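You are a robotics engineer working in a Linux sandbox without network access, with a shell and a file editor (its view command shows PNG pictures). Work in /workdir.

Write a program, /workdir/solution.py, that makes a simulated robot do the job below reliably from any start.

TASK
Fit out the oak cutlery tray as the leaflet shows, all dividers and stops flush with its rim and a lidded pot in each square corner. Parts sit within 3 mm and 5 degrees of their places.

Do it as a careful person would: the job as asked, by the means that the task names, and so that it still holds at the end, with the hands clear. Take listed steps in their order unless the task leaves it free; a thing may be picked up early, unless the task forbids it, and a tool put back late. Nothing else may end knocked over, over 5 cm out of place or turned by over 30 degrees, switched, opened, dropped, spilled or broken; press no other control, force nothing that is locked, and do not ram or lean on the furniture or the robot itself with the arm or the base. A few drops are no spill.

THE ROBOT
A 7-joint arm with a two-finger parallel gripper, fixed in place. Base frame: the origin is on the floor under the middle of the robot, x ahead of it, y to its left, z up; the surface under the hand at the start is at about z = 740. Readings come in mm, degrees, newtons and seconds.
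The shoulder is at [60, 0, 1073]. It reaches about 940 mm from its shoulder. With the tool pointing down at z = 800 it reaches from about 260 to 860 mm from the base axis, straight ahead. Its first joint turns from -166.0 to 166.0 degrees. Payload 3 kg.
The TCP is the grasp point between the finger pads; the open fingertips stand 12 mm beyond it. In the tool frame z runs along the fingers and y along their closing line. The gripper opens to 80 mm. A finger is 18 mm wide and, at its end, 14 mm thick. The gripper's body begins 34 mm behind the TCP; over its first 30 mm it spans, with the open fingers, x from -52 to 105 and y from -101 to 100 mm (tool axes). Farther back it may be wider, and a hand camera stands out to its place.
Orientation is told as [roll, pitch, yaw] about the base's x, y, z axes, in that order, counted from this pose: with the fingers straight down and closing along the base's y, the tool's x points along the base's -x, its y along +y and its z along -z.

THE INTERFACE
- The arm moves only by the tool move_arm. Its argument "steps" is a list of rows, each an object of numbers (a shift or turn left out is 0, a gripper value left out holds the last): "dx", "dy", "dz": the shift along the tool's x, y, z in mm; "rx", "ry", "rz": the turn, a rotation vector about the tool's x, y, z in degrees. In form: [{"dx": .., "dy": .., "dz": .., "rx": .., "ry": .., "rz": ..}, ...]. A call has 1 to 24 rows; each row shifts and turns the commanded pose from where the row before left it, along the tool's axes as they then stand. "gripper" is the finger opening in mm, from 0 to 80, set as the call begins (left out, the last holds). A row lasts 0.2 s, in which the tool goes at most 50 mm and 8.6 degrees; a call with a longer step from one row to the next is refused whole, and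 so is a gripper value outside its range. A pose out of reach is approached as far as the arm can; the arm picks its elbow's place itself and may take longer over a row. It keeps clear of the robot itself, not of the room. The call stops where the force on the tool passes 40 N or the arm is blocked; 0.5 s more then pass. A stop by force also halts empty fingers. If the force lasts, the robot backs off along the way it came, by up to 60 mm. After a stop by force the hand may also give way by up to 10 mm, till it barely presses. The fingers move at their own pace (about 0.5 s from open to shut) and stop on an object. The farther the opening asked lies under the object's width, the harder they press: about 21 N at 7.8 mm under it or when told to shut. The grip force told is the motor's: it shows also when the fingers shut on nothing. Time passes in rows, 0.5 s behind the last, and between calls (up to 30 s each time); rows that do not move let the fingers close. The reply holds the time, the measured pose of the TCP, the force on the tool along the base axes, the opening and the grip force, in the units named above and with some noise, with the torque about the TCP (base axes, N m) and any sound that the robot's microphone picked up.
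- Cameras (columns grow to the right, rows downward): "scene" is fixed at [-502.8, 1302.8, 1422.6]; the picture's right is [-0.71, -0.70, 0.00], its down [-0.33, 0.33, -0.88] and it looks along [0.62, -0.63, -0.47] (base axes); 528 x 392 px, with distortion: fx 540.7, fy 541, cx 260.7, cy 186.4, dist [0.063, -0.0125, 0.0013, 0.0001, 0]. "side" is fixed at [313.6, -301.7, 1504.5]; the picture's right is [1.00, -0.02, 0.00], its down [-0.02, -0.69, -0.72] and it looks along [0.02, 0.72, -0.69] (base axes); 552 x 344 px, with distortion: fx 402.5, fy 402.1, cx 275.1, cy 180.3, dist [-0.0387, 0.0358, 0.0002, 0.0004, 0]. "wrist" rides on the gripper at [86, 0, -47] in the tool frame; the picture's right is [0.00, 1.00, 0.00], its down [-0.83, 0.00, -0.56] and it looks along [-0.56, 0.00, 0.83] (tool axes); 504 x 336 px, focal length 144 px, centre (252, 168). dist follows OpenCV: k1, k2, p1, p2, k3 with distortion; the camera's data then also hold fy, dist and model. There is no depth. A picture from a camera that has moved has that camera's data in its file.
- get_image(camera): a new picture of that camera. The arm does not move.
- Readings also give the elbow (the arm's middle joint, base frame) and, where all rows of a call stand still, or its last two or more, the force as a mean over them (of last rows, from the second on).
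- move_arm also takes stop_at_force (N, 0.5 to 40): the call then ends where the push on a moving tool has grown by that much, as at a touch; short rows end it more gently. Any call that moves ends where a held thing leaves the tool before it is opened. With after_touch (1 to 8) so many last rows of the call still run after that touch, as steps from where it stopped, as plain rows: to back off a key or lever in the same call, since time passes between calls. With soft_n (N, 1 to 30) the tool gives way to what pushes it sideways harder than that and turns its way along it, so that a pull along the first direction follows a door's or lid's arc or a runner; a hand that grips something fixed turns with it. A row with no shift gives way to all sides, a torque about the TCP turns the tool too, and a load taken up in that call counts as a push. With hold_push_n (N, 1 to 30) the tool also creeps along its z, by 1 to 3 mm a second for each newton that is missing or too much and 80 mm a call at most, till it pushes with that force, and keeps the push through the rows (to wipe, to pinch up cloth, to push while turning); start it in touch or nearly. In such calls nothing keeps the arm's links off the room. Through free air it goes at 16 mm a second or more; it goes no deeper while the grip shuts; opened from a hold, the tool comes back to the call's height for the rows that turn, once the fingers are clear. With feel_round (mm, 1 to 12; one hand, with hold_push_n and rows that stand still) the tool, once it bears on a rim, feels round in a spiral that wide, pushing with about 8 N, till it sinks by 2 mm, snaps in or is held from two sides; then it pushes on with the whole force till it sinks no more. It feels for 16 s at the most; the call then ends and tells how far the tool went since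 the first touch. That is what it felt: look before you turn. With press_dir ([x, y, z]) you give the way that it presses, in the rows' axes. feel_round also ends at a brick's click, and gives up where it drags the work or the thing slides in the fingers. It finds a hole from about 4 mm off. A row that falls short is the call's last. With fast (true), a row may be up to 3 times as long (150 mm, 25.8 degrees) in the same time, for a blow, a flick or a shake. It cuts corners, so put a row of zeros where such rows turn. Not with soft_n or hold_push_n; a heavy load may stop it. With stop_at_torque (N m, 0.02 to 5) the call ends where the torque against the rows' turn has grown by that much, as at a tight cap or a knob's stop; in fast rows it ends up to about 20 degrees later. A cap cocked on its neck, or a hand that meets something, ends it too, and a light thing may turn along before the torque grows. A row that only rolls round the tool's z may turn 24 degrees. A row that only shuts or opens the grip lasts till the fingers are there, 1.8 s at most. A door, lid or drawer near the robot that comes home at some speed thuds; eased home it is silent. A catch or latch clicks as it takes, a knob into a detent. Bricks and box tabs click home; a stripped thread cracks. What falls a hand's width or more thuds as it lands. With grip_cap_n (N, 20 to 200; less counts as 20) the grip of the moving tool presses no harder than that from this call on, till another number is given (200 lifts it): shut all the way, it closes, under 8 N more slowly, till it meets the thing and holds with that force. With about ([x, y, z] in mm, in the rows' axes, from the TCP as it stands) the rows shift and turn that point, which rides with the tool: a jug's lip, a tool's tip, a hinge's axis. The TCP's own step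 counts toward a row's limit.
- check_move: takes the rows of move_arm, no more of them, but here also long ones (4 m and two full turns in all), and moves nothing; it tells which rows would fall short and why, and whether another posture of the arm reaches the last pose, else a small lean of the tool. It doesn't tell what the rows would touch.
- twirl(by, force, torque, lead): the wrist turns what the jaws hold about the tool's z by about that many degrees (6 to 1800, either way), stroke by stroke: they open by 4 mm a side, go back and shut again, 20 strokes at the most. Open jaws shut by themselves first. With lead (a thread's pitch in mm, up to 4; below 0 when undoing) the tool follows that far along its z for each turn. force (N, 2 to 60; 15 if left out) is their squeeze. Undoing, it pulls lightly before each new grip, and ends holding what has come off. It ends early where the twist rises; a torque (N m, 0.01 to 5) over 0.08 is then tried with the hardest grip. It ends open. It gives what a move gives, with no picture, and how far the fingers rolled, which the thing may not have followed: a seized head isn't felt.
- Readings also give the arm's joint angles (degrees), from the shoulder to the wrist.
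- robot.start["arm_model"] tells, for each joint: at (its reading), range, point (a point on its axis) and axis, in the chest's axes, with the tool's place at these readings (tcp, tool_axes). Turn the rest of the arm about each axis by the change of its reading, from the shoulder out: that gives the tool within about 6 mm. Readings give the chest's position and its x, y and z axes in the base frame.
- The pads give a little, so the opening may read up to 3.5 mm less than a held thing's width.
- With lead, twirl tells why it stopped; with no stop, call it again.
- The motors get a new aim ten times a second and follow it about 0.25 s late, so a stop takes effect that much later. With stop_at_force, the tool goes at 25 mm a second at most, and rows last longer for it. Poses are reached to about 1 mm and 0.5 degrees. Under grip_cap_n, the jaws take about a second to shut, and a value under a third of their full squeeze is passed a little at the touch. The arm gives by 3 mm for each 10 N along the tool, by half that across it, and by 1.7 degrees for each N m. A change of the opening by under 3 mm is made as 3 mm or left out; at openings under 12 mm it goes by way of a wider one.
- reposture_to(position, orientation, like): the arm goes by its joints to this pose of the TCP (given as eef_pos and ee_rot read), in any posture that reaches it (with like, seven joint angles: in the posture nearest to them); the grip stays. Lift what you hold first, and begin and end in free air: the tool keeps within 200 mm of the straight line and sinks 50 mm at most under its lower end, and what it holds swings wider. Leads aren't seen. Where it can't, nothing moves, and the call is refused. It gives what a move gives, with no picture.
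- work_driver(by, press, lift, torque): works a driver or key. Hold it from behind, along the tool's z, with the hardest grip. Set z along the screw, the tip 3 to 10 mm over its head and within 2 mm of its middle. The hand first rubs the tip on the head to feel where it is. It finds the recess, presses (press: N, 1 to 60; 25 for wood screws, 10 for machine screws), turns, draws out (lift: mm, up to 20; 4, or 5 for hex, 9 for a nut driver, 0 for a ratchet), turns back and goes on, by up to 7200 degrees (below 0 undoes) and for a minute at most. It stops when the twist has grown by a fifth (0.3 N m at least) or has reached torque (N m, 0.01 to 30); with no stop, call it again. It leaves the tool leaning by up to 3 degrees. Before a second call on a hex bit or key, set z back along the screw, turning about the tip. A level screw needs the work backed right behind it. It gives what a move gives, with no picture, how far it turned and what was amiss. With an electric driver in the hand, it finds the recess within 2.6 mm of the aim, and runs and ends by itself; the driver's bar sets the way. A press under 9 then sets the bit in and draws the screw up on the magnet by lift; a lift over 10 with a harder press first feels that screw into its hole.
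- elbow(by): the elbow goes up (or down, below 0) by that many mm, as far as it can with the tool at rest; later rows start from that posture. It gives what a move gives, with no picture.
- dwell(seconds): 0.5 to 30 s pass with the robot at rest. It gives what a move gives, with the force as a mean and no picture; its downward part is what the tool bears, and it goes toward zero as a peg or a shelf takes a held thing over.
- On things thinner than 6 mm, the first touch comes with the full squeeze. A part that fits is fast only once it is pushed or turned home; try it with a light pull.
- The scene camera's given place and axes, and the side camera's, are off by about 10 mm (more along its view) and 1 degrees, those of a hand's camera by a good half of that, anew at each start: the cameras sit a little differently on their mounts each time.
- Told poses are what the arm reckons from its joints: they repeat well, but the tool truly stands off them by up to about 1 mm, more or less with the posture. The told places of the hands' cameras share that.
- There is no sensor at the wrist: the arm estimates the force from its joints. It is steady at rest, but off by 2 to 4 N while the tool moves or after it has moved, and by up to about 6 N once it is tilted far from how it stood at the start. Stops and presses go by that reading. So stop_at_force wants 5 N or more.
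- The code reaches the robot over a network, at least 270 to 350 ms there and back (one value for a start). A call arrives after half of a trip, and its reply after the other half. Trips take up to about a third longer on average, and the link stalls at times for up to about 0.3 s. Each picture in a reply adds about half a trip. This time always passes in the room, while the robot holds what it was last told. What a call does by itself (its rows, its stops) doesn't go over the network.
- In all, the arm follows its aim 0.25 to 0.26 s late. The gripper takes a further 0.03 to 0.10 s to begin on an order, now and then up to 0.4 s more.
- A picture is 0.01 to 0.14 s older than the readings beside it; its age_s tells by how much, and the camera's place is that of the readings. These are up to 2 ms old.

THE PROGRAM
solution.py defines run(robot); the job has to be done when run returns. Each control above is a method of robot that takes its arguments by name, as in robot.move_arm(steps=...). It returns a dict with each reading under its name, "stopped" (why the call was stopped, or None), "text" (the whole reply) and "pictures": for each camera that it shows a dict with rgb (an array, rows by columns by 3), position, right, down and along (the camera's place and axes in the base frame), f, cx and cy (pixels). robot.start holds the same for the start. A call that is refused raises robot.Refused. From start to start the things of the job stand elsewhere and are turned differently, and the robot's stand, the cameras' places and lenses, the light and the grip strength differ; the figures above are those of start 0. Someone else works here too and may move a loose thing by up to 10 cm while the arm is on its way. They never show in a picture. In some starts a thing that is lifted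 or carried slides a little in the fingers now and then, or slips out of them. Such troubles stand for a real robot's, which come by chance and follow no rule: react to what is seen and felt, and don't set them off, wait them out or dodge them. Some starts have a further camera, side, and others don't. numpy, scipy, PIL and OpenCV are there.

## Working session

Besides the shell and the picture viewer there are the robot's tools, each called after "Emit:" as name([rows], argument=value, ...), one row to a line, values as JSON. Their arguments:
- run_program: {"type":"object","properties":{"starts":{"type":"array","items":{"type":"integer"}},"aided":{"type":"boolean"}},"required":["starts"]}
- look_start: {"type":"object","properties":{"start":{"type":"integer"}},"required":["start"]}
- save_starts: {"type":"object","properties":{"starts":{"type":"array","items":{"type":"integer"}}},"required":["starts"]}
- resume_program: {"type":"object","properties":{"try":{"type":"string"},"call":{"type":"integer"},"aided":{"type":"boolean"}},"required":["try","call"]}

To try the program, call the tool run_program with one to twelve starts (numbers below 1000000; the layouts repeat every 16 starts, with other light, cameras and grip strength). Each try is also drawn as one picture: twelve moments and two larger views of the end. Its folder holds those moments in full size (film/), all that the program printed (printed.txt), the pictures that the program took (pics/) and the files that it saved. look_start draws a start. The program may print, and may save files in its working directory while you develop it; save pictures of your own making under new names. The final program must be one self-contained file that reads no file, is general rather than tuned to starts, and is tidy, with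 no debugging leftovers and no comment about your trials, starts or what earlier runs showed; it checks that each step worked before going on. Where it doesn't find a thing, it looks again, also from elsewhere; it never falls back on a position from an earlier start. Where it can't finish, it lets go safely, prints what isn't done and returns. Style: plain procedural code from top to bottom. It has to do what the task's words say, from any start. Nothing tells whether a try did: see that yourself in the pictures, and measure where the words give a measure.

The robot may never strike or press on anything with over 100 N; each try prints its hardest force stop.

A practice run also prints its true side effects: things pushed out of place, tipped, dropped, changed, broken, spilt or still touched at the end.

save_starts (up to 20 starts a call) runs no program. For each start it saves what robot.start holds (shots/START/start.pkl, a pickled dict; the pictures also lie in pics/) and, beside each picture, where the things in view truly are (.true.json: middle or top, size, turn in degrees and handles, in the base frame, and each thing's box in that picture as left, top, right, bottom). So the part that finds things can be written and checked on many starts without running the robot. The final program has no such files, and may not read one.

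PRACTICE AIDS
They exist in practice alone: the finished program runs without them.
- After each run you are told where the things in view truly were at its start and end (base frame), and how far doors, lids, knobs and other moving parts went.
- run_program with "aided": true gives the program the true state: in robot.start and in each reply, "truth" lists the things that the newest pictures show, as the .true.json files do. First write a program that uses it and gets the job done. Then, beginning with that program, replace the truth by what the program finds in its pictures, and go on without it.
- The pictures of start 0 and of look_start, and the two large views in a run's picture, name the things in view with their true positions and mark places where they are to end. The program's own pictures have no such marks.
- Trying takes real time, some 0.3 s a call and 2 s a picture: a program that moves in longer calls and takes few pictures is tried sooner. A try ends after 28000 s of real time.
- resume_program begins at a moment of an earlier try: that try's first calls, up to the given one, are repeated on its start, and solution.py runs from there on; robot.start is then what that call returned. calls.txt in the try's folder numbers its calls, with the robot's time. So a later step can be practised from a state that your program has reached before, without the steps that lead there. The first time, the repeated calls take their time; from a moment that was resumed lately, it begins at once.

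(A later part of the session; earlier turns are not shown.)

```bash
cd /workdir/dev; cat a_geometry.py d_arm.py
```

```text
"""Fits out the cutlery tray: dividers, lane stops, pots and lids, in the leaflet's order.

Every part is a model of boxes whose edges are matched to the hand camera's pictures.
Lengths are in mm, angles in degrees, poses are 4 x 4 matrices.
"""
import functools
import itertools

import cv2
import numpy as np
from numpy.linalg import inv, norm
from scipy.optimize import least_squares
from scipy.spatial.transform import Rotation

# ---------------------------------------------------------------- geometry

FINGERS_DOWN = np.diag([-1.0, 1.0, -1.0, 1.0])


def shift(x=0.0, y=0.0, z=0.0):
    pose = np.eye(4)
    pose[:3, 3] = x, y, z
    return pose


def turn(x=0.0, y=0.0, z=0.0):
    pose = np.eye(4)
    pose[:3, :3] = Rotation.from_rotvec([x, y, z], degrees=True).as_matrix()
    return pose


def as_pose(step):
    return shift(*step[:3]) @ turn(*step[3:])


def as_step(pose):
    return np.r_[pose[:3, 3], Rotation.from_matrix(pose[:3, :3]).as_rotvec(degrees=True)]


def carry(pose, points):
    return np.asarray(points, float) @ pose[:3, :3].T + pose[:3, 3]


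def heading(pose):
    """The turn about the vertical, judged by the y axis."""
    return np.degrees(np.arctan2(-pose[0, 1], pose[1, 1]))


def lean(pose):
    return np.degrees(np.arccos(min(1.0, abs(pose[2, 2]))))


def wrap(angle, period=360.0):
    return (angle + period / 2) % period - period / 2


def lattice(*axes):
    return np.stack(np.meshgrid(*axes, indexing="ij"), -1).reshape(-1, len(axes))


def span(half, step):
    count = int(half / step + 1e-6)
    return np.arange(-count, count + 1) * step


# ---------------------------------------------------------------- the kit
# A part's origin is the middle of its underside; a plank's x runs along it.
# The tray's x runs along its long side, and its square corners lie toward +y.

TABLE = 740.0
RIM, FLOOR, PLANK, SLOT = 50.0, 6.0, 44.0, 4.4
LANES = (-98.4, -32.8, 32.8, 98.4)
CROSS_Y, STOP_Y = 68.4, -35.0
POT, LID_PLUG, LID_PLATE, LID_TOP = 56.0, 7.0, 12.2, 26.5
RACK_LIFT = 4.0
LONG = ("plain", "left", "right")
HALF_LENGTH = {"cross": 164.5, "plain": 134.5, "left": 134.5, "right": 134.5, "stop": 32.3}


def box(x0, x1, y0, y1, z0, z1):
    return [[min(x0, x1), min(y0, y1), z0], [max(x0, x1), max(y0, y1), z1]]


def between_slots(half, slots):
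    ends = [-half] + [s + side * SLOT for s in sorted(slots) for side in (-1, 1)] + [half]
    return list(zip(ends[::2], ends[1::2]))


def tray_boxes():
    boxes = [box(-165, 165, -135, 135, 0, FLOOR)]
    for s in (-1, 1):
        boxes += [box(-171, 171, 135 * s, 141 * s, 0, RIM), box(165 * s, 171 * s, -135, 135, 0, RIM)]
        boxes += [box(a, b, 130 * s, 135 * s, FLOOR, RIM) for a, b in between_slots(165, LANES)]
        boxes += [box(160 * s, 165 * s, a, b, FLOOR, RIM) for a, b in between_slots(130, (STOP_Y, CROSS_Y))]
    return boxes


def cross_boxes():
    half = HALF_LENGTH["cross"]
    return [box(-half, half, -4, 4, 0, 22)] + [box(a, b, -4, 4, 22, PLANK) for a, b in between_slots(half, LANES)]


def long_boxes(groove_side):
    half, boxes = HALF_LENGTH["plain"], []
    for a, b in between_slots(half, (STOP_Y, CROSS_Y) if groove_side else (CROSS_Y,)):
        boxes.append(box(a, b, -4, 4, 0, PLANK))
    boxes.append(box(CROSS_Y - SLOT, CROSS_Y + SLOT, -4, 4, 22, PLANK))
    if groove_side:
        boxes.append(box(STOP_Y - SLOT, STOP_Y + SLOT, -4 * groove_side, groove_side, 0, PLANK))
    return boxes


def pot_boxes():
    walls = [box(-28, 28, 23 * s, 28 * s, 0, POT) for s in (-1, 1)]
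    walls += [box(23 * s, 28 * s, -23, 23, 0, POT) for s in (-1, 1)]
    return walls + [box(-23, 23, -23, 23, 0, 5)]


def rack_boxes(feet, length, width):
    """The slotted feet that a divider or stop stands in at the start."""
    boxes = [box(x - length / 2, x + length / 2, 5 * s, width / 2 * s, 0, 19) for x in feet for s in (-1, 1)]
    return boxes + [box(x - length / 2, x + length / 2, -5, 5, 0, RACK_LIFT) for x in feet]


def within(boxes, points):
    points = points[:, None]
    return ((points > boxes[:, 0]) & (points < boxes[:, 1])).all(2).any(1)


def make_shape(boxes, bevel, plain_boxes=()):
    """Samples the convex edges of a union of boxes. plain_boxes only hide things."""
    boxes, axes, rows = np.array(boxes, float), np.eye(3), []
    for corners, k, i, j in itertools.product(boxes, range(3), (0, 1), (0, 1)):
        a, b = (k + 1) % 3, (k + 2) % 3
        out_a, out_b = axes[a] * (2 * i - 1), axes[b] * (2 * j - 1)
        along = np.arange(corners[0, k] + 0.5, corners[1, k])
        points = along[:, None] * axes[k] + corners[i, a] * axes[a] + corners[j, b] * axes[b]
        convex = np.ones(len(points), bool)
        for p, q in ((1, 1), (1, -1), (-1, 1)):
            convex &= ~within(boxes, points + 0.1 * (p * out_a + q * out_b))
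        for run in np.split(np.arange(len(points)), np.flatnonzero(np.diff(convex)) + 1):
            if convex[run[0]]:
                to_end = np.minimum(run - run[0], run[-1] - run) + 0.5
                rest = np.tile(np.r_[axes[k], out_a, out_b, len(rows)], (len(run), 1))
                rows.append(np.c_[points[run], to_end, rest])
    table = np.concatenate(rows)
    return {"boxes": np.array([*boxes, *plain_boxes], float), "bevel": bevel, "point": table[:, :3],
            "to_end": table[:, 3], "along": table[:, 4:7], "face_a": table[:, 7:10],
            "face_b": table[:, 10:13], "edge": table[:, 13].astype(int)}


SHAPES = {
    "tray": make_shape(tray_boxes(), 1.0),
    "cross": make_shape(cross_boxes(), 1.2),
    "plain": make_shape(long_boxes(0), 1.2),
    "left": make_shape(long_boxes(1), 1.2),
    "right": make_shape(long_boxes(-1), 1.2),
    "stop": make_shape([box(-HALF_LENGTH["stop"], HALF_LENGTH["stop"], -4, 4, 0, PLANK)], 1.2),
    "pot": make_shape(pot_boxes(), 1.5),
    "lid": make_shape([box(-28, 28, -28, 28, LID_PLUG, LID_PLATE), box(-22.5, 22.5, -22.5, 22.5, 0, LID_PLUG)], 1.4,
                      [box(-6.5, 6.5, -6.5, 6.5, LID_PLATE, LID_TOP)]),
    "cross rack": make_shape(rack_boxes((-106, 33), 14, 38), 1.0),
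    "plain rack": make_shape(rack_boxes((-78, 61), 14, 46), 1.0),
    "stop rack": make_shape(rack_boxes((0,), 26, 28), 1.0),
}


def bounds(kind):
    boxes = SHAPES[kind]["boxes"]
    return np.array([boxes[:, 0].min(0), boxes[:, 1].max(0)])


def extent(kind):
    return bounds(kind)[1] - bounds(kind)[0]


def corners(block):
    return lattice(*np.array(block).T)


def hand_boxes(opening):
    """The gripper's body and the fingers, in the tool frame."""
    boxes, w = [box(-52, 26, -101, 101, -64, -33)], opening / 2
    for s in (-1, 1):
        boxes += [box(-9, 9, s * w, s * (w + 14), -10, 12), box(-11, 11, s * (w + 4), s * (w + 21), -20, -8),
                  box(-12, 12, s * (w + 7), s * (w + 29), -34, -18)]
    return np.array(boxes, float)


def new_thing(kind, pose, on="table"):
    """The pose is in the frame of what the thing is on: "table" (the base frame), "tray" or "hand"."""
    return {"kind": kind, "pose": pose, "on": on, "lost": False, "failed grips": []}


# ---------------------------------------------------------------- moving the arm

SHOULDER, TWISTS = np.array([60.0, 0.0, 1073.0]), (-105, 195)
CAMERA_AND_WRIST = np.array([box(26, 108, -40, 40, -90, -34), box(-60, 60, -60, 60, -270, -100)], float)
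FOREARM_END = np.array([turn(z=angle)[:3, :3] @ [135, 0, z] for angle in range(0, 360, 15) for z in (-170, -250)])


class Setback(Exception):
    """A step did not work out."""


def held():
    return [thing for thing in state["things"] if thing["on"] == "hand"]


def note(reply):
    """Keeps a reply's readings; tells whether the call ran to its end."""
    tool = shift(*reply["eef_pos"])
    tool[:3, :3] = Rotation.from_euler("xyz", reply["ee_rot"], degrees=True).as_matrix()
    state.update(tool=tool @ FINGERS_DOWN, opening=reply["gripper_width"], joints=reply["joint angles"])
    state["reply"] = reply  #D
    if reply["stopped"] or "aim" not in state:
        state["aim"] = state["tool"]
        log("stopped:", (reply["stopped"] or "")[:60], reply["ft_force"], reply["eef_pos"])  #D
    for part in held():
        if state["opening"] < part["grip"]["width"] - 4:
            part.update(on="table", pose=placed(part, state["tool"]), lost=True)
            raise Setback("it slipped out of the fingers")
    return not reply["stopped"]


def move(robot, *poses, pace=45.0, **options):
    """Takes the tool through the poses in straight lines, `pace` mm to a row; False if it was stopped."""
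    waypoints = [state["aim"]]
    for pose in poses:
        start = waypoints[-1]
        change = as_step(inv(start) @ pose)
        count = int(max(norm(change[:3]), norm(change[3:]) * 5.5) / pace) + 1
        waypoints += [start @ as_pose(change * (i + 1) / count) for i in range(count)]
    for first in range(0, len(waypoints) - 1, 24):
        stretch = waypoints[first:first + 25]
        rows = [dict(zip(("dx", "dy", "dz", "rx", "ry", "rz"), as_step(inv(a) @ b).tolist()))
                for a, b in zip(stretch, stretch[1:])]
        state["aim"] = stretch[-1]
        if not note(robot.move_arm(steps=rows, **options)):
            return False
    return True


def set_fingers(robot, opening):
    note(robot.move_arm(steps=[{}, {}, {}], gripper=opening))


def rise(robot, height, pace=20.0, **options):
    return move(robot, shift(z=height) @ state["aim"], pace=pace, **options)


def look(robot):
    """A picture of the hand camera, with the arm at rest. Also keeps the reckoned aim from drifting."""
    note(robot.dwell(seconds=0.5))
    drift = as_step(inv(state["aim"]) @ state["tool"])
    if np.abs(drift).max() > 1.5: log("drift", drift)  #D
    state["aim"] = state["aim"] @ as_pose(drift - 0.75 * np.clip(drift, -1, 1))
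    view = make_view(robot.get_image(camera="wrist")["pictures"]["wrist"], opening=state["opening"])
    view["tool"] = view["told"] @ state["camera to tool"]
    view["n"] = robot.count() - 1  #D
    return view


def bearing(pose):
    return np.degrees(np.arctan2(pose[1, 3] - SHOULDER[1], pose[0, 3] - SHOULDER[0]))


def distance(pose):
    return norm(pose[:2, 3] - SHOULDER[:2])


def twist(tool):
    """The hand's turn about the vertical; 0 with its camera toward the robot."""
    return wrap(heading(tool) - bearing(tool) - 45) + 45


def posture(tool):
    """With the elbow right on top: how far the wrist lies beyond easy reach, and the angles of its three joints."""
    along, offset = tool[:3, 2], np.r_[tool[:2, 3] - SHOULDER[:2], 0] / distance(tool)
    for _ in range(4):
        wrist = tool[:3, 3] - 210 * along - 88 * offset - SHOULDER
        reach, radius = norm(wrist), norm(wrist[:2])
        slope = np.arcsin(wrist[2] / reach) - np.arccos(min(1.0, reach / 786 + 60.6 / reach)) - 0.212
        forearm = np.array([*wrist[:2] / radius * np.cos(slope), np.sin(slope)])
        offset = forearm - (forearm @ along) * along
        offset /= norm(offset) + 1e-9
    sideways = (along[1] * wrist[0] - along[0] * wrist[1]) / radius
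    swivel = np.arctan2(sideways, (forearm[2] * (forearm @ along) - along[2]) / np.cos(slope))
    roll = np.degrees(np.arctan2(-offset @ tool[:3, 1], -offset @ tool[:3, 0]))
    return reach - 704, abs(np.degrees(swivel)), np.degrees(np.arccos(forearm @ along)), roll


def strain(tool):
    """How awkward the pose is for the arm; infinite where it doesn't reach or the wrist is at a limit."""
    (beyond, swivel, bend, roll), upright = posture(tool), twist(tool)
    roll = upright + wrap(roll - upright)
    margins = np.array([-beyond, 135 - swivel, bend - swivel / 4, 170 - bend,
                        min(roll, upright) - TWISTS[0], TWISTS[1] - max(roll, upright)])
    if margins.min() < 0 or tool[2, 2] > 0.1:
        return np.inf
    return abs(roll - 30) / 100 + np.maximum(0, [40, 45, 15, 15, 5, 5] - margins).sum() / 10


def within_reach(tool):
    """The pose, drawn toward the robot or pushed away from it as far as the arm needs."""
    push = max(0.0, 310 - distance(tool)) - 1.1 * max(0.0, posture(tool)[0])
    return shift(*turn(z=bearing(tool))[:3, 0] * push) @ tool


def top(thing):
    return carry(placed(thing), corners(bounds(thing["kind"])))[:, 2].max()


def outermost(tool):
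    """The corners of the hand and of what it holds, with the tool at this pose."""
    points = [FOREARM_END] + [corners(block) for block in (*hand_boxes(state["opening"]), *CAMERA_AND_WRIST)]
    points += [carry(part["pose"], corners(bounds(part["kind"]))) for part in held()]
    return carry(tool, np.concatenate(points))


def in_front(tool):
    """The pose, drawn forward till it is clear of the leaflet, which leans back behind the tray."""
    if "site" not in state:
        return tool
    _, behind, height = carry(inv(state["site"]), outermost(tool)).T
    return shift(*state["site"][:3, 1] * min(0.0, (150 + height / 2 - behind).min())) @ tool


def unwind(robot):
    """High above the table, takes the arm by its joints back to its usual posture, with the fingers down."""
    state["aim"] = state["tool"]
    move(robot, within_reach(shift(z=max(0.0, TABLE + 400 - state["aim"][2, 3])) @ state["aim"]), pace=20)
    angle = np.clip(bearing(state["tool"]), -140, 140)
    position = carry(shift(*SHOULDER) @ turn(z=angle), [400, 0, 100])
    note(robot.reposture_to(position=position.tolist(), orientation=[0, 0, wrap(angle + 30)], like=[angle, -10, 0, 110, 0, 70, -30]))
    state["aim"] = state["tool"]
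    log("unwound", state["joints"])  #D


def route(start, target):
    """Poses from one to the other. A hand that leans far is set upright for the way."""
    stations = [np.r_[pose[:3, 3], twist(pose), as_step(turn(z=-heading(pose)) @ pose @ FINGERS_DOWN)[3:]]
                for pose in (start, target)]
    if max(lean(start), lean(target)) > 40 and np.abs(stations[1] - stations[0]).max() > 60:
        stations[1:1] = [station * [1, 1, 1, 1, 0, 0, 0] for station in stations]
    poses = [start]
    for a, b in zip(stations, stations[1:]):
        for values in np.linspace(a, b, int(np.abs((b - a) / [80, 80, 80, 14, 14, 14, 14]).max()) + 2)[1:]:
            place = shift(*values[:3])
            poses.append(place @ turn(z=bearing(place) + values[3]) @ turn(*values[4:]) @ FINGERS_DOWN)
    return poses


def travel(robot, target, **options):
    """Goes to the pose above all known things and in front of the leaflet; with a load, low and gently."""
    level = max([TABLE + POT] + [top(t) for t in state["things"] if t["on"] != "hand"]) + (18 if held() else 70)
    path = [within_reach(shift(z=max(0.0, level - outermost(pose)[:, 2].min())) @ pose)
            for pose in route(state["aim"], target)]
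    if len(path) > 2:
        path = path[:1] + [within_reach(in_front(pose)) for pose in path] + path[-1:]
    for stretch in [[pose] for pose in (*path, target)] if lean(state["aim"]) > 40 else [(*path, target)]:
        if not move(robot, *stretch, pace=20 if held() else 45, **options):
            raise Setback("the arm was stopped on its way")
        if norm((state["tool"] - state["aim"])[:3, 3]) > 15:
            log("short", state["joints"], as_step(inv(state["aim"]) @ state["tool"]))  #D
            unwind(robot)
            raise Setback("the arm fell short")
        if abs(state["joints"][2]) > 70:
            note(robot.elbow(by=300))
            log("elbow", state["joints"], lean(state["tool"]))  #D


def look_from(robot, frame, x, y, height, yaw):
    """A picture with the camera over that place of the frame, looking down and toward `yaw`."""
    eye, to_tool = frame @ shift(x, y, height) @ turn(z=yaw), FINGERS_DOWN @ shift(-86, 0, 47)
    wanted = twist(eye @ to_tool)
    travel(robot, within_reach(in_front(eye @ turn(z=np.clip(wanted, *TWISTS) - wanted) @ to_tool)))
    return look(robot)


def settle(robot, target, points, tolerance):
    """Brings points that ride with the tool to where the target pose puts them, as seen from above.

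    The arm stops a little differently each time, so it comes in anew until it stands well.
    """
    level = turn(z=-heading(target))
    for attempt in range(25):
        move(robot, target, target, target)
        error = carry(level @ state["tool"], points) - carry(level @ target, points)
        if (np.abs(error[:, :2]) <= np.array(tolerance) * (1 + attempt / 15)).all():
            break
        state["aim"] = state["aim"] @ as_pose(as_step(inv(target) @ state["tool"]) / (attempt + 2))
        move(robot, shift(z=2) @ target @ shift(2, 2) @ turn(z=1))
    log("settle", attempt, np.abs(error).max(0))  #D
```

```bash
cd /workdir/dev; cat g_plan.py
```

```text
# ---------------------------------------------------------------- choosing grips

KNOB = 13.0
CELL, PLAN_HALF = 2.0, 1200.0


def relief(things, grow=cv2.dilate):
    """A plan of the heights of these things, each grown a little."""
    heights = np.full((int(2 * PLAN_HALF / CELL),) * 2, TABLE, np.float32)
    blocks = [carry(placed(thing), corners(block)) for thing in things for block in SHAPES[thing["kind"]]["boxes"]]
    for points in sorted(blocks, key=lambda points: points[:, 2].max()):
        cells = np.rint((points[:, :2] + PLAN_HALF) / CELL).astype(np.int32)
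        cv2.fillConvexPoly(heights, cv2.convexHull(cells), points[:, 2].max())
    return grow(heights, np.ones((3, 3)))


def clearance(heights, points):
    """How high each point stands over the plan."""
    return points[..., 2] - sample(heights, (points[..., :2] + PLAN_HALF) / CELL, cv2.INTER_NEAREST)


@functools.lru_cache(None)
def hand_points(opening):
    """Points on the outside of the hand."""
    points = [FOREARM_END]
    for low, high in (*hand_boxes(opening), *CAMERA_AND_WRIST):
        grid = lattice(*[np.linspace(a, b, int((b - a) / (10 if high[2] > -50 else 30)) + 2) for a, b in zip(low, high)])
        points.append(grid[((grid == low) | (grid == high)).any(1)])
    return np.concatenate(points)


def new_grip(point, approach, closing, width, cost, final):
    """A way to hold a part, with the fingertips at that point of its frame.

    A final grip is one with which the part can be fitted in.
    """
    pose = shift(*point - 12 * approach)
    pose[:3, :3] = np.c_[np.cross(closing, approach), closing, approach]
    return {"pose": pose, "width": width, "opening": width + 14, "cost": cost, "final": final}


def side_grips(kind):
    """Grips on two opposite faces, from all round and at several depths and places."""
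    low, high = SHAPES[kind]["boxes"][0] if kind == "lid" else bounds(kind)
    # A divider is best held where the camera just sees its end or its outer notch.
    camera_x, best, others = (inv(state["camera to tool"]) @ state["mount"])[0, 3], 0.0, ()
    if kind in LONG:
        best, others = camera_x - 18 - HALF_LENGTH[kind], (-124, -110, -90, -60, -15, 10, 30, 50, 90, 110, 124)
    elif kind == "cross":
        best, others = max(-17.0, camera_x - 4 + LANES[0]), (-152, -135, -118, -79, -52, 17, 52, 79, 118, 135, 152)
    elif kind == "stop":
        others = (-22, 22)
    axes = [axis for axis in range(3) if high[axis] - low[axis] < 66 and (axis < 2 or kind in HALF_LENGTH)]
    depths = (24, 13, 6.5) if kind in HALF_LENGTH else (16, 9, 6)
    for axis, sign, angle, along, depth in itertools.product(axes, (1, -1), range(0, 360, 15), (best, *others), depths):
        if along != best and (axis == 0 or angle % 45):
            continue
        closing = np.eye(3)[axis] * sign
        approach = turn(*closing * angle)[:3, :3] @ ([0, 1, 0] if axis == 2 else [0, 0, -1])
        anchor = (low + high) / 2 + [along * (sign if kind == "cross" else 1), 0, 0]
        entry = np.min(np.where(approach > 0, anchor - low, high - anchor) / np.maximum(np.abs(approach), 1e-9))
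        final = angle == 0 and kind != "lid" and (axis == 1 or kind == "pot") and (sign > 0 or kind not in LONG)
        cost = (depths[0] - depth) / 3 + abs(along - best * final) / 15 + (5 if along != best and final else 0)
        yield new_grip(anchor + min(depth - entry, entry + 7) * approach, approach, closing, high[axis] - low[axis], cost, final)


def knob_grips():
    for yaw, pitch in itertools.product(range(0, 360, 15), (-45, -30, -15, 0, 15, 30, 45)):
        _, closing, approach = (turn(z=yaw) @ FINGERS_DOWN @ turn(y=pitch))[:3, :3].T
        point = np.array([0, 0, LID_PLATE + 1.3 + 9 * abs(np.sin(np.radians(pitch)))]) + 5 * approach * [1, 1, 0]
        yield new_grip(point, approach, closing, KNOB, -3.0, pitch == 0)


@functools.lru_cache(None)
def grips(kind):
    """All grips in which only the finger pads meet the part, each also with the fingers barely opened."""
    found = [*side_grips(kind), *(knob_grips() if kind == "lid" else ())]
    found = [grip for grip in found
             if not within(SHAPES[kind]["boxes"], carry(grip["pose"], hand_points(grip["opening"]))).any()]
    return found + [{**grip, "opening": grip["width"] + 7, "cost": grip["cost"] + 3} for grip in found]


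def grip_cost(grip, pose, heights):
    """The cost of that grip on a part at that pose; infinite where the hand can't get there."""
    tool = pose @ grip["pose"]
    back = tool @ shift(z=-50)
    cost = grip["cost"] + lean(tool) / 15 + max(strain(tool), strain(back))
    if cost == np.inf:
        return cost
    points = hand_points(grip["opening"])
    room = min(clearance(heights, carry(at, points)).min() for at in (tool, tool @ shift(z=-20), back))
    return cost + max(0.0, 5 - room) if room > 1 else np.inf


def mistrust(grip, part):
    """The cost of a grip for being like those that have failed on the part."""
    return sum(4 * (grip is failed) + 4 * (norm((grip["pose"] - failed["pose"])[:3, 3]) < 15)
               for failed in part["failed grips"] if failed["width"] == grip["width"])


def crowding(tool):
    """How much that isn't listed, such as the leaflet, seems to stand where the hand's body would be."""
    body = carry(tool, lattice(np.linspace(-67, 120, 9), np.linspace(-116, 116, 11), [-28]))
    behind = carry(inv(state["site"]), body)[:, 1] > 180
    return occupancy(body[behind], state["views"], not_table).sum() / 3 if behind.any() else 0.0


def stances(kind):
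    """The ways in which a part may be set down at a spot, each with a cost for what is then left to do.

    A long divider stands on end and leans toward the spot's x, on the tray's wall.
    """
    on_end, on_side = [turn(y=90), turn(y=-90)], [turn(x=90), turn(x=-90)]
    if kind == "stop":
        options = [(0, np.eye(4))] + [(20, pose) for pose in on_end] + [(40, pose) for pose in on_side]
    elif kind in HALF_LENGTH:
        options = [(20, turn(y=2.5) @ turn(z=yaw) @ pose) for pose in on_end for yaw in (90, -90)]
    else:
        tilts, others = ((15,), on_end + on_side) if kind == "pot" else ((25, 40, 55, 70), [turn(y=180)])
        options = [(tilt / 3, turn(z=yaw) @ turn(y=tilt) @ turn(z=-yaw)) for tilt in tilts for yaw in (0, 90, 180, 270)]
        options += [(0, np.eye(4))] + [(40, pose) for pose in others]
    points = np.concatenate([corners(block) for block in SHAPES[kind]["boxes"]])
    middle = bounds(kind).mean(0)
    return [(cost, shift(*-carry(pose, middle)[:2], -carry(pose, points)[:, 2].min()) @ pose) for cost, pose in options]


def leaning_spots(kind, heights):
    """Free places around the tray's front where a long divider can lean on it, each with a cost."""
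    places = [(0, x, -141, 90) for x in range(-135, 136, 45)]
    places += [(2, 171 * side, -141, 90 + side * angle) for side in (-1, 1) for angle in range(15, 90, 15)]
    places += [(0, 171 * side, y, 90 + side * 90) for side in (-1, 1) for y in (-115, -50, 0)]
    spots = [(cost, state["tray"]["pose"] @ shift(x, y) @ turn(z=yaw)) for cost, x, y, yaw in places]
    overhang = (HALF_LENGTH[kind] - RIM) * np.tan(np.radians(2.5))
    return [(cost, spot @ shift(overhang - 5)) for cost, spot in spots
            if clearance(heights, carry(spot, lattice([-8, -16], span(28, 7), [3]))).min() > 0]


def free_spots(heights, keep_off):
    """Places on the table with room around them, each with a cost; none near the part `keep_off`."""
    points, size = plan_points(state["site"], 620, 170, 10)
    free = occupancy(points, state["views"], lambda warmth, light: 1 + 0 * warmth) > 0.9
    free &= (occupancy(points, state["views"], not_table) < 0.4) & (clearance(heights, points) > -1)
    if keep_off:
        free &= ~covers(keep_off, points, 100)
    room = 10 * cv2.distanceTransform(np.pad(free.reshape(size), 1).astype(np.uint8), cv2.DIST_L2, 5)[1:-1, 1:-1].ravel()
    cost = np.maximum(0, 80 - room) / 8 + np.abs(norm(points[:, :2] - SHOULDER[:2], axis=1) - 540) / 60
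    best = [i for i in peaks(np.where(room >= 45, -cost, -np.inf), points, 10, 50) if room[i] >= 45]
    return [(cost[i], shift(*points[i]) @ turn(z=yaw)) for i in best for yaw in range(0, 360, 15)]


def free_grips(part, *without):
    """The grips that the hand can get to, with their costs, the best first."""
    heights = relief(known(part, *without))
    options = [(grip_cost(grip, placed(part), heights) + mistrust(grip, part), grip) for grip in grips(part["kind"])]
    return sorted((option for option in options if option[0] < np.inf), key=lambda option: option[0])


def plan_move(part, options, keep_off=None):
    """Chooses one of the grips, and a pose on the table in which to set the part down for a better one."""
    kind, heights = part["kind"], relief(known(part))
    long, finals = extent(kind)[0] > 100, [grip for grip in grips(kind) if grip["final"] and grip["cost"] < 10]
    pairs = [(cost + left + lean(stance @ grip["pose"]) / 15, grip, stance)
             for cost, grip in options for left, stance in stances(kind)
             if carry(stance @ grip["pose"], hand_points(grip["opening"]))[:, 2].min() > 1]
    spots = leaning_spots(kind, heights) if long else free_spots(heights, keep_off)
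    spots = [(cost + norm((spot - placed(part))[:2, 3]) / 120, spot) for cost, spot in spots]
    best, regrips = (np.inf, None, None), {}
    for cost, grip, stance in sorted(pairs, key=lambda pair: pair[0])[:40]:
        cost += crowding(placed(part) @ grip["pose"])
        for spot_cost, spot in spots:
            total, rest = cost + spot_cost, spot @ stance
            if total + grip["cost"] < best[0]:
                total += grip_cost(grip, rest, heights)
                if long and total < best[0]:
                    if rest.tobytes() not in regrips:
                        regrips[rest.tobytes()] = min(grip_cost(final, rest, heights) for final in finals)
                    total += regrips[rest.tobytes()]
                if total < best[0]:
                    best = total, grip, rest
    log("   detour", len(pairs), len(spots), best[0], *([] if best[1] is None else [as_step(best[1]["pose"]), best[1]["width"], as_step(inv(state["site"]) @ best[2]), lean(placed(part) @ best[1]["pose"]), twist(placed(part) @ best[1]["pose"]), lean(best[2] @ best[1]["pose"]), np.array(posture(best[2] @ best[1]["pose"]))]))  #D
    return best[1:]


def plan(part):
    """Chooses a grip, if any is free; if the part can't be fitted in with it, also a pose to set it down in first."""
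    options = free_grips(part)
    finals = [(cost + crowding(placed(part) @ grip["pose"]), grip) for cost, grip in options if grip["final"]]
    log("plan", part["kind"], len(options), [round(c) for c, _ in finals[:8]])  #D
    return (min(finals, key=lambda option: option[0])[1], None) if finals else plan_move(part, options)


def neighbours(part):
    """The loose pots and lids near the part; first those whose going would free the most grips."""
    near = [thing for thing in known(part) if thing["kind"] in ("pot", "lid") and thing["on"] == "table"
            and covers(part, thing["pose"][None, :3, 3], 110)[0]]
    return sorted(near, key=lambda thing: (-len(free_grips(part, thing)), norm((thing["pose"] - placed(part))[:2, 3])))


def presses(part):
    """Poses of the shut fingers on top of the part, in the base frame, each with a cost."""
    kind, pose = part["kind"], placed(part)
    for along in np.unique(span(0.6, 0.3) * extent(kind)[0] / 2 * (extent(kind)[0] > 100)):
        middle = carry(pose, bounds(kind).mean(0) + [along, 0, 0])
        depth = first_hit(pose, SHAPES[kind]["boxes"], middle + [0, 0, 400], middle[None], 0.0)[0]
        spot = shift(z=400 * (1 - min(depth, 1))) @ shift(*middle) @ turn(z=np.degrees(np.arctan2(*pose[1::-1, 0])))
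        for yaw, (pitch, aside) in itertools.product(range(0, 360, 15), ((0, 0), (0, 6), (0, -6), (15, -9), (30, -9))):
            tool = spot @ turn(z=yaw) @ FINGERS_DOWN @ turn(y=pitch) @ shift(-aside, 0, -12)
            yield {"pose": tool, "opening": 0, "cost": abs(along) / 15 + abs(aside) / 3}


def laid_flat(part):
    """The pose in which the part would lie on the bare table, tipped onto its nearest face."""
    pose, middle = placed(part), bounds(part["kind"]).mean(0)
    axis = np.abs(pose[2, :3]).argmax()
    tipped = np.eye(4)
    tipped[:3, :3] = Rotation.align_vectors([0, 0, np.sign(pose[2, axis])], pose[:3, axis])[0].as_matrix() @ pose[:3, :3]
    return shift(*carry(pose, middle)[:2], TABLE + extent(part["kind"])[axis] / 2) @ tipped @ shift(*-middle)


def plan_slide(part):
    """For a part that no grip reaches: the cost of the best slide, where to press on the part, and that slide."""
    kind, pose, heights = part["kind"], placed(part), relief(known(part))
    bare, flat = np.full_like(heights, TABLE), laid_flat(part)
    usable = sorted((grip for grip in grips(kind) if grip_cost(grip, flat, bare) < 30),
                    key=lambda grip: lean(flat @ grip["pose"]))[:200]
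    body = carry(pose, edge_samples(kind)["inner"])
    touching, options = np.minimum(clearance(heights, body), 0).sum(), []
    for angle in np.degrees(np.arctan2(*pose[1::-1, 0])) + np.arange(0, 360, 22.5):
        for length in range(10, 130, 10):
            slide = shift(*turn(z=angle)[:3, 0] * length)
            off_site = (np.abs(carry(inv(state["site"]) @ slide, body.mean(0))[:2]) > [620, 150]).any()
            if off_site or np.minimum(clearance(heights, carry(slide, body)), 0).sum() < touching - 10:
                break
            lift = max(0.0, -clearance(heights, carry(slide @ flat, edge_samples(kind)["inner"])).min())
            end = shift(z=lift) @ slide @ flat
            costs = sorted(grip_cost(grip, end, heights) + 10 * (not grip["final"]) for grip in usable)
            cost = np.minimum((costs + [60] * 4)[:4], 60).mean() + 3 * min(lift, 10)
            options.append((cost + crowding(shift(z=30) @ end) + length / 20, slide))
    free = [press for press in presses(part) if grip_cost(press, np.eye(4), heights) < np.inf]
    log("   slides", len(usable), len(options), len(free), sorted(round(o[0]) for o in options)[:6])  #D
    for cost, slide in sorted(options, key=lambda option: option[0]):
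        stages = [as_pose(as_step(slide) * share) for share in np.linspace(0, 1, 6)]
        costs = [max(grip_cost(press, stage, heights) for stage in stages) for press in free]
        if min(costs, default=np.inf) < np.inf:
            return cost, free[np.argmin(costs)]["pose"], slide
    return np.inf, None, None
```

```bash
cd /workdir/dev; cat h_task.py
```

```text
# ---------------------------------------------------------------- picking up and setting down


def pick(robot, part, grip):
    """Takes the part where it lies, after a last look at it."""
    part.update(on="table", pose=placed(part))
    travel(robot, part["pose"] @ grip["pose"] @ shift(z=-50), gripper=grip["opening"])
    view, before = look(robot), part["pose"]
    steps = steps_of(span(3, 0.5), span(3, 0.5), yaw=span(1, 0.5)) @ parent_axes(part)
    part["pose"] = part["pose"] @ as_pose(search(part, [view], steps))
    tilt = 0.1 if np.abs(before[2, :3]).max() > 0.9999 else 1.5
    support = refine(part, [view], (3, 3, 0.3, tilt, tilt, 3))
    log("pre-grasp", part["kind"], view["n"], support, as_step(inv(before) @ part["pose"]))  #D
    if support < state["least support"]:
        part.update({"pose": before, "lost": True, "failed grips": part["failed grips"] + [grip]})
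        raise Setback("it is no longer where it was")

    tool = part["pose"] @ grip["pose"]
    move(robot, tool @ shift(z=-40), tool, stop_at_force=8)
    if np.abs(as_step(inv(tool) @ state["tool"])).max() < 4:
        set_fingers(robot, 0)
    x, _, z, _, pitch, _ = as_step(inv(tool) @ state["tool"])
    log("gripped", state["opening"], as_step(inv(tool) @ state["tool"]))  #D
    if abs(state["opening"] - grip["width"] + 0.5) > 2.5:
        part.update({"lost": True, "failed grips": part["failed grips"] + [grip]})
        let_go(robot, grip)
        raise Setback("the fingers did not get hold of it")
    part.update(on="hand", origin=part["pose"], grip=grip, pose=inv(grip["pose"] @ as_pose([x, 0, z, 0, pitch, 0])))
    rise(robot, 50)


def drag(robot, part, tool, slide):
    """Presses the shut fingers on the part and slides it along."""
    log("slide", as_step(tool), slide[:3, 3])  #D
    part.update({"on": "table", "pose": placed(part), "lost": True, "failed grips": []})
    travel(robot, tool @ shift(z=-40), gripper=0)
    move(robot, tool @ shift(z=15), pace=3, stop_at_force=6)
    log("   pressing", as_step(inv(tool) @ state["tool"]), state["reply"]["ft_force"])  #D
    move(robot, slide @ state["aim"], pace=4, stop_at_force=16, hold_push_n=6)
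    state["aim"] = state["tool"]
    log("   slid", as_step(inv(slide @ tool) @ state["tool"]), state["reply"]["ft_force"])  #D
    part["pose"] = shift(*(state["tool"] - tool)[:2, 3]) @ part["pose"]
    rise(robot, 30)


def let_go(robot, grip):
    set_fingers(robot, min(grip["opening"], grip["width"] + 12))
    move(robot, state["aim"] @ shift(z=-50), pace=15)


def fit_held(part, views, lengthwise=1.0):
    """Fits the part in the hand. It is taken to have slid or pivoted far only where the pictures clearly say so."""
    start, fits = part["pose"], []
    for widths, favour in (((0.7,), 0.04), ((10, 2), 0.0)):
        part["pose"] = start
        for wide in widths:
            pads, reach = inv(part["pose"]), span(wide, wide / 10)
            pivots = [as_step(pads @ turn(y=pitch) @ part["pose"]) for pitch in span(wide, wide / 14)]
            slides = steps_of(np.unique(reach * lengthwise), span(0.8 * lengthwise, 0.4), reach) @ parent_axes(part)
            part["pose"] = part["pose"] @ as_pose(search(part, views, (np.array(pivots)[:, None] + slides).reshape(-1, 6)))
        sigma = (0.1 + lengthwise, 1, 2, 0.3, 1, 2 if part["grip"]["width"] == KNOB else 0.3)
        fits.append((refine(part, views, sigma, (2, 1.5, 1.5, 1.5)) + favour, part["pose"]))
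    log("   fits", [(s, as_step(inv(start) @ p)[[0, 2, 4]]) for s, p in fits])  #D
    support, part["pose"] = max(fits, key=lambda fit: fit[0])
    return support


def hover(robot, part, pose):
    """Pictures of the held part against three backgrounds, ending a little above the pose."""
    tool, views = pose @ inv(part["pose"]), []
    travel(robot, shift(z=26) @ tool @ shift(12 if lean(tool) > 20 else 28))
    for target in (state["aim"], shift(z=21) @ tool @ shift(8, 12), shift(z=16) @ tool):
        if views:
            move(robot, target, pace=20)
        views.append(look(robot))
    return views


def set_down(robot, part, rest):
    """Sets the held part down in that pose."""
    fit_held(part, hover(robot, part, shift(z=45) @ rest))
    tool = rest @ inv(part["pose"])
    move(robot, shift(z=12) @ tool, pace=10)
    move(robot, tool, pace=3, stop_at_force=8)
    part.update(on="table", pose=placed(part, state["tool"]))
    log("set down", as_step(inv(rest) @ part["pose"]), state["reply"]["ft_force"])  #D
    tipped = np.abs(rest[2, :3]).max() < 0.99
    part["lost"] = tipped or np.abs(as_step(inv(rest) @ part["pose"])).max() > 4
    let_go(robot, part["grip"])


def make_room(robot, part):
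    """For a part that no grip reaches: moves a pot or lid out of the way, or else the part itself."""
    near, (cost, tool, slide) = neighbours(part), plan_slide(part)
    for thing in near if cost > 50 or free_grips(part, *near) else ():
        grip, rest = plan_move(thing, free_grips(thing), part)
        if grip is not None:
            log("make room", thing["kind"])  #D
            pick(robot, thing, grip)
            return set_down(robot, thing, rest)
    if tool is None:
        raise Setback("the hand can't get at it")
    drag(robot, part, tool, slide)


# ---------------------------------------------------------------- fitting in

SYMMETRY = {"cross": (0, 180), "stop": (0, 180), "pot": (0, 90, 180, 270), "lid": (0, 90, 180, 270)}
# For each attempt: the nudge along and across the part, and the force at which to stop.
ATTEMPTS = ((0, 0, 8), (0, 0, 8), (0.5, 0, 10), (-0.5, 0, 10), (0, 0.6, 12), (0, -0.6, 12), (1.3, 0, 15))


def track_tray(views):
    tray = state["tray"]
    tray["pose"] = shift(*tray["pose"][:2, 3], TABLE) @ turn(z=heading(tray["pose"]))
    steps = steps_of(span(4, 0.5), span(4, 0.5), span(1, 0.5), yaw=span(1.5, 0.25))
    before = tray["pose"]  #D
    tray["pose"] = tray["pose"] @ as_pose(search(tray, views, steps))
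    support = refine(tray, views, (3, 3, 1, 0.2, 0.2, 1))
    log("   tray", support, as_step(inv(before) @ tray["pose"]))  #D
    if support < state["least support"]:
        tray["lost"] = True
        raise Setback("the tray is no longer where it was")


def foot(part):
    """The corners of the part's underside, in its own frame."""
    return corners(bounds(part["kind"]))[::2]


def insert(robot, part, host, seat):
    """Lowers the held part into its seat, a pose in the frame of the tray or of a pot."""
    kind, half, away = part["kind"], extent(part["kind"])[0] / 2, 1.0
    depth = LID_PLUG if kind == "lid" else RIM - FLOOR

    def tool_at(height, nudge=np.eye(4)):
        return placed(host) @ seat @ shift(z=height) @ nudge @ inv(part["pose"])

    turns = [turn(z=angle) for angle in SYMMETRY.get(kind, (0,))]
    seat = seat @ min(turns, key=lambda turned: strain(within_reach(tool_at(0, turned))))
    for along, across, force in ATTEMPTS:
        views = hover(robot, part, placed(host) @ seat @ shift(z=depth))
        track_tray(views)
        if host is not state["tray"]:
            before = host["pose"]  #D
            refine(host, views, (0.6, 0.6, 0.2, 0.1, 0.1, 0.6), (1.5, 1.5, 1.5))
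            log("   pot", as_step(inv(before) @ host["pose"]))  #D
        before = part["pose"]  #D
        support = fit_held(part, views)
        log("hover", kind, views[-1]["n"], support, as_step(inv(before) @ part["pose"]), along * away, across)  #D
        if support < 0.8 * state["least support"]:
            raise Setback("it can't be made out in the fingers")

        # After a catch the part is moved away from the end that caught, and a divider is swung at that end.
        nudge = shift(along * away, across)
        if half > 100:
            nudge = shift(along * away, across / 2) @ turn(z=np.degrees(-away * across / 2 / half))
        settle(robot, tool_at(depth + 4, nudge), carry(part["pose"], foot(part)), (0.3, 0.25))

        # The fingers that hold a pot stay above the rim; a lid is pressed home.
        fingers = (inv(placed(host)) @ tool_at(0) @ shift(z=12))[2, 3]
        end = max(0.0, RIM + 2 - fingers) if kind == "pot" else 1.0
        for height, allowed in [(-1.0, 3.5)] if kind == "lid" else [(depth - 11, depth - 6), (end, end + 9)]:
            rise(robot, (tool_at(height) - state["aim"])[2, 3], pace=3, stop_at_force=force)
            view = look(robot)
            support = fit_held(part, [view], 0.0)
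            heights = carry(inv(placed(host) @ seat) @ placed(part, state["tool"]), foot(part))[:, 2]
            log("down", view["n"], support, state["reply"]["ft_force"], height, heights)  #D
            if heights.max() > allowed:
                break
        else:
            part.update(on="tray", pose=inv(state["tray"]["pose"]) @ placed(host) @ seat)
            return let_go(robot, part["grip"])
        if np.ptp(heights) > 3:
            away = -np.sign(foot(part)[heights.argmax(), 0])
        rise(robot, depth + 20 - heights.min(), pace=10)
    raise Setback("it does not go in")


def is_seated(part, views):
    """Whether the pictures show the part right down in the seat that it is listed in.

    If a raised or tilted pose suits them clearly better, the part is given that one.
    """
    seat, kind, fits = part["pose"], part["kind"], []
    half_x, half_y, _ = extent(kind) / 2
    tilts = np.degrees(span(6, 1))
    steps = steps_of(z=np.arange(0, 12, 0.5), roll=tilts / half_y if half_y > 20 else (0,), pitch=tilts / half_x)
    for start, favour in ((seat, 0.05), (seat @ as_pose(search(part, views, steps)), 0.0)):
        part["pose"] = start
        support = refine(part, views, (0.5, 0.5, 0.3, *np.degrees([0.3 / max(half_y, 28), 0.3 / half_x]), 0.5), (1.5, 1.5, 1.5))
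        fits.append((support + favour, part["pose"]))
    support, part["pose"] = max(fits, key=lambda fit: fit[0])
    raised = (carry(inv(seat) @ part["pose"], foot(part)) - foot(part))[:, 2]
    upright = kind in HALF_LENGTH or right_way_round(part, views) > 0.6
    log("seated", kind, views[-1]["n"], [f[0] for f in fits], raised, upright)  #D
    return support > 1.1 * state["least support"] and raised.max() < 3 and upright


def inspect(robot, part):
    """Looks at a part that is listed in its seat, from two opposite sides."""
    middle = shift(*placed(part)[:2, 3], TABLE) @ turn(z=heading(placed(part)))
    views = [look_from(robot, middle @ turn(z=yaw), -95, 0, 185, 0) for yaw in (82, -98)]
    track_tray(views)
    return is_seated(part, views)


def has_got_in(robot, part, host, seat, slack):
    """Whether a part that was last known within `slack` of its seat turns out to sit in it."""
    for angle in SYMMETRY.get(part["kind"], (0,)):
        pose, before = placed(host) @ seat @ turn(z=angle), dict(part)
        if np.abs(carry(placed(part), foot(part)) - carry(pose, foot(part)))[:, :2].max() < slack and lean(placed(part)) < 20:
            part.update(on="tray", pose=inv(state["tray"]["pose"]) @ pose, lost=False)
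            if inspect(robot, part):
                return True
            part.update(before)
    return False


# ---------------------------------------------------------------- the job

NAMES = {"cross": "cross divider", "plain": "plain divider", "left": "left housed divider",
         "right": "right housed divider", "stop": "lane stop", "pot": "pot", "lid": "lid"}
JOBS = [("cross", shift(0, CROSS_Y, FLOOR))]
JOBS += [(kind, shift(LANES[lane], 0, FLOOR) @ turn(z=90)) for kind, lane in (("plain", 1), ("plain", 2), ("left", 0), ("right", 3))]
JOBS += [("stop", shift(side * 132.2, STOP_Y, FLOOR)) for side in (-1, 1)]
JOBS += [("pot", shift(side * 131.2, 101.2, FLOOR)) for side in (-1, 1)]
JOBS += [("lid", shift(z=POT - LID_PLUG))] * 2
TRIES = 16


def fit_part(robot, part, host, seat):
    """Gets the part into its seat, starting afresh after each setback; tells whether it is there."""
    for _ in range(TRIES):
        try:
            for thing in held():
                set_down(robot, thing, thing["origin"])
            if state["tray"]["lost"]:
                find_tray_again(robot)
            for thing in state["things"]:
                if thing["lost"] and thing is not part:
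                    find_again(robot, thing)
            if part["lost"]:
                if has_got_in(robot, part, host, seat, 25):
                    return True
                find_again(robot, part)
                if has_got_in(robot, part, host, seat, 8):
                    return True
            grip, rest = plan(part)
            if grip is None:
                make_room(robot, part)
                continue
            pick(robot, part, grip)
            if rest is not None:
                set_down(robot, part, rest)
                continue
            insert(robot, part, host, seat)
            if inspect(robot, part):
                return True
            part["lost"] = True
        except (Setback, robot.Refused) as setback:
            print(f"{NAMES[part['kind']]}: {setback}")
            log("SETBACK", part["kind"], setback)  #D
    return False


def next_part(kind):
    """The loose part of that kind that is nearest to the tray; one yet to be found if none is listed."""
    loose = [thing for thing in state["things"] if thing["kind"] == kind and thing["on"] == "table"]
    if not loose:
        loose = [{**new_thing(kind, state["site"]), "lost": True}]
        state["things"] += loose
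    return min(loose, key=lambda thing: norm((thing["pose"] - state["site"])[:2, 3]))


def fit_out(robot, undone):
    """Does the jobs in their order, striking each off the list, and then checks them all once more."""
    find_tray(robot)
    survey(robot)
    pots, fitted = [], []
    for kind, seat in JOBS:
        part, host = next_part(kind), pots.pop(0) if kind == "lid" else state["tray"]
        if not fit_part(robot, part, host, seat):
            return
        undone.remove(kind)
        fitted.append((part, host, seat))
        if kind == "pot":
            pots.append(part)

    views = circle(robot, state["tray"]["pose"], 210, 125)
    track_tray(views)
    for part, host, seat in fitted:
        if part["kind"] == "pot" or is_seated(part, views) or has_got_in(robot, part, host, seat, 25):
            continue
        part["lost"] = True
        if part["kind"] == "cross" or not fit_part(robot, part, host, seat):
            undone.append(part["kind"])


def withdraw(robot):
    """Sets down what the hand may still hold and lifts it clear."""
    for part in held():
        set_down(robot, part, part["origin"])
    rise(robot, max(0.0, TABLE + 260 - state["aim"][2, 3]), pace=30)


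def run(robot):
    robot = Recorder(robot)  #D
    note(robot.start)
    state["camera to tool"] = inv(make_view(robot.start["pictures"]["wrist"])["told"]) @ state["tool"]
    undone = [kind for kind, _ in JOBS]
    for step in (functools.partial(fit_out, undone=undone), withdraw):
        try:
            step(robot)
        except (Setback, robot.Refused) as setback:
            print(f"Stopped: {setback}")
        except Exception:  #D
            import traceback; traceback.print_exc(file=sys.stdout)  #D
    print("Not fitted: " + ", ".join(NAMES[kind] for kind in undone) if undone else "The tray is fitted out.")
    log("END", undone)  #D
    robot.save()  #D
```

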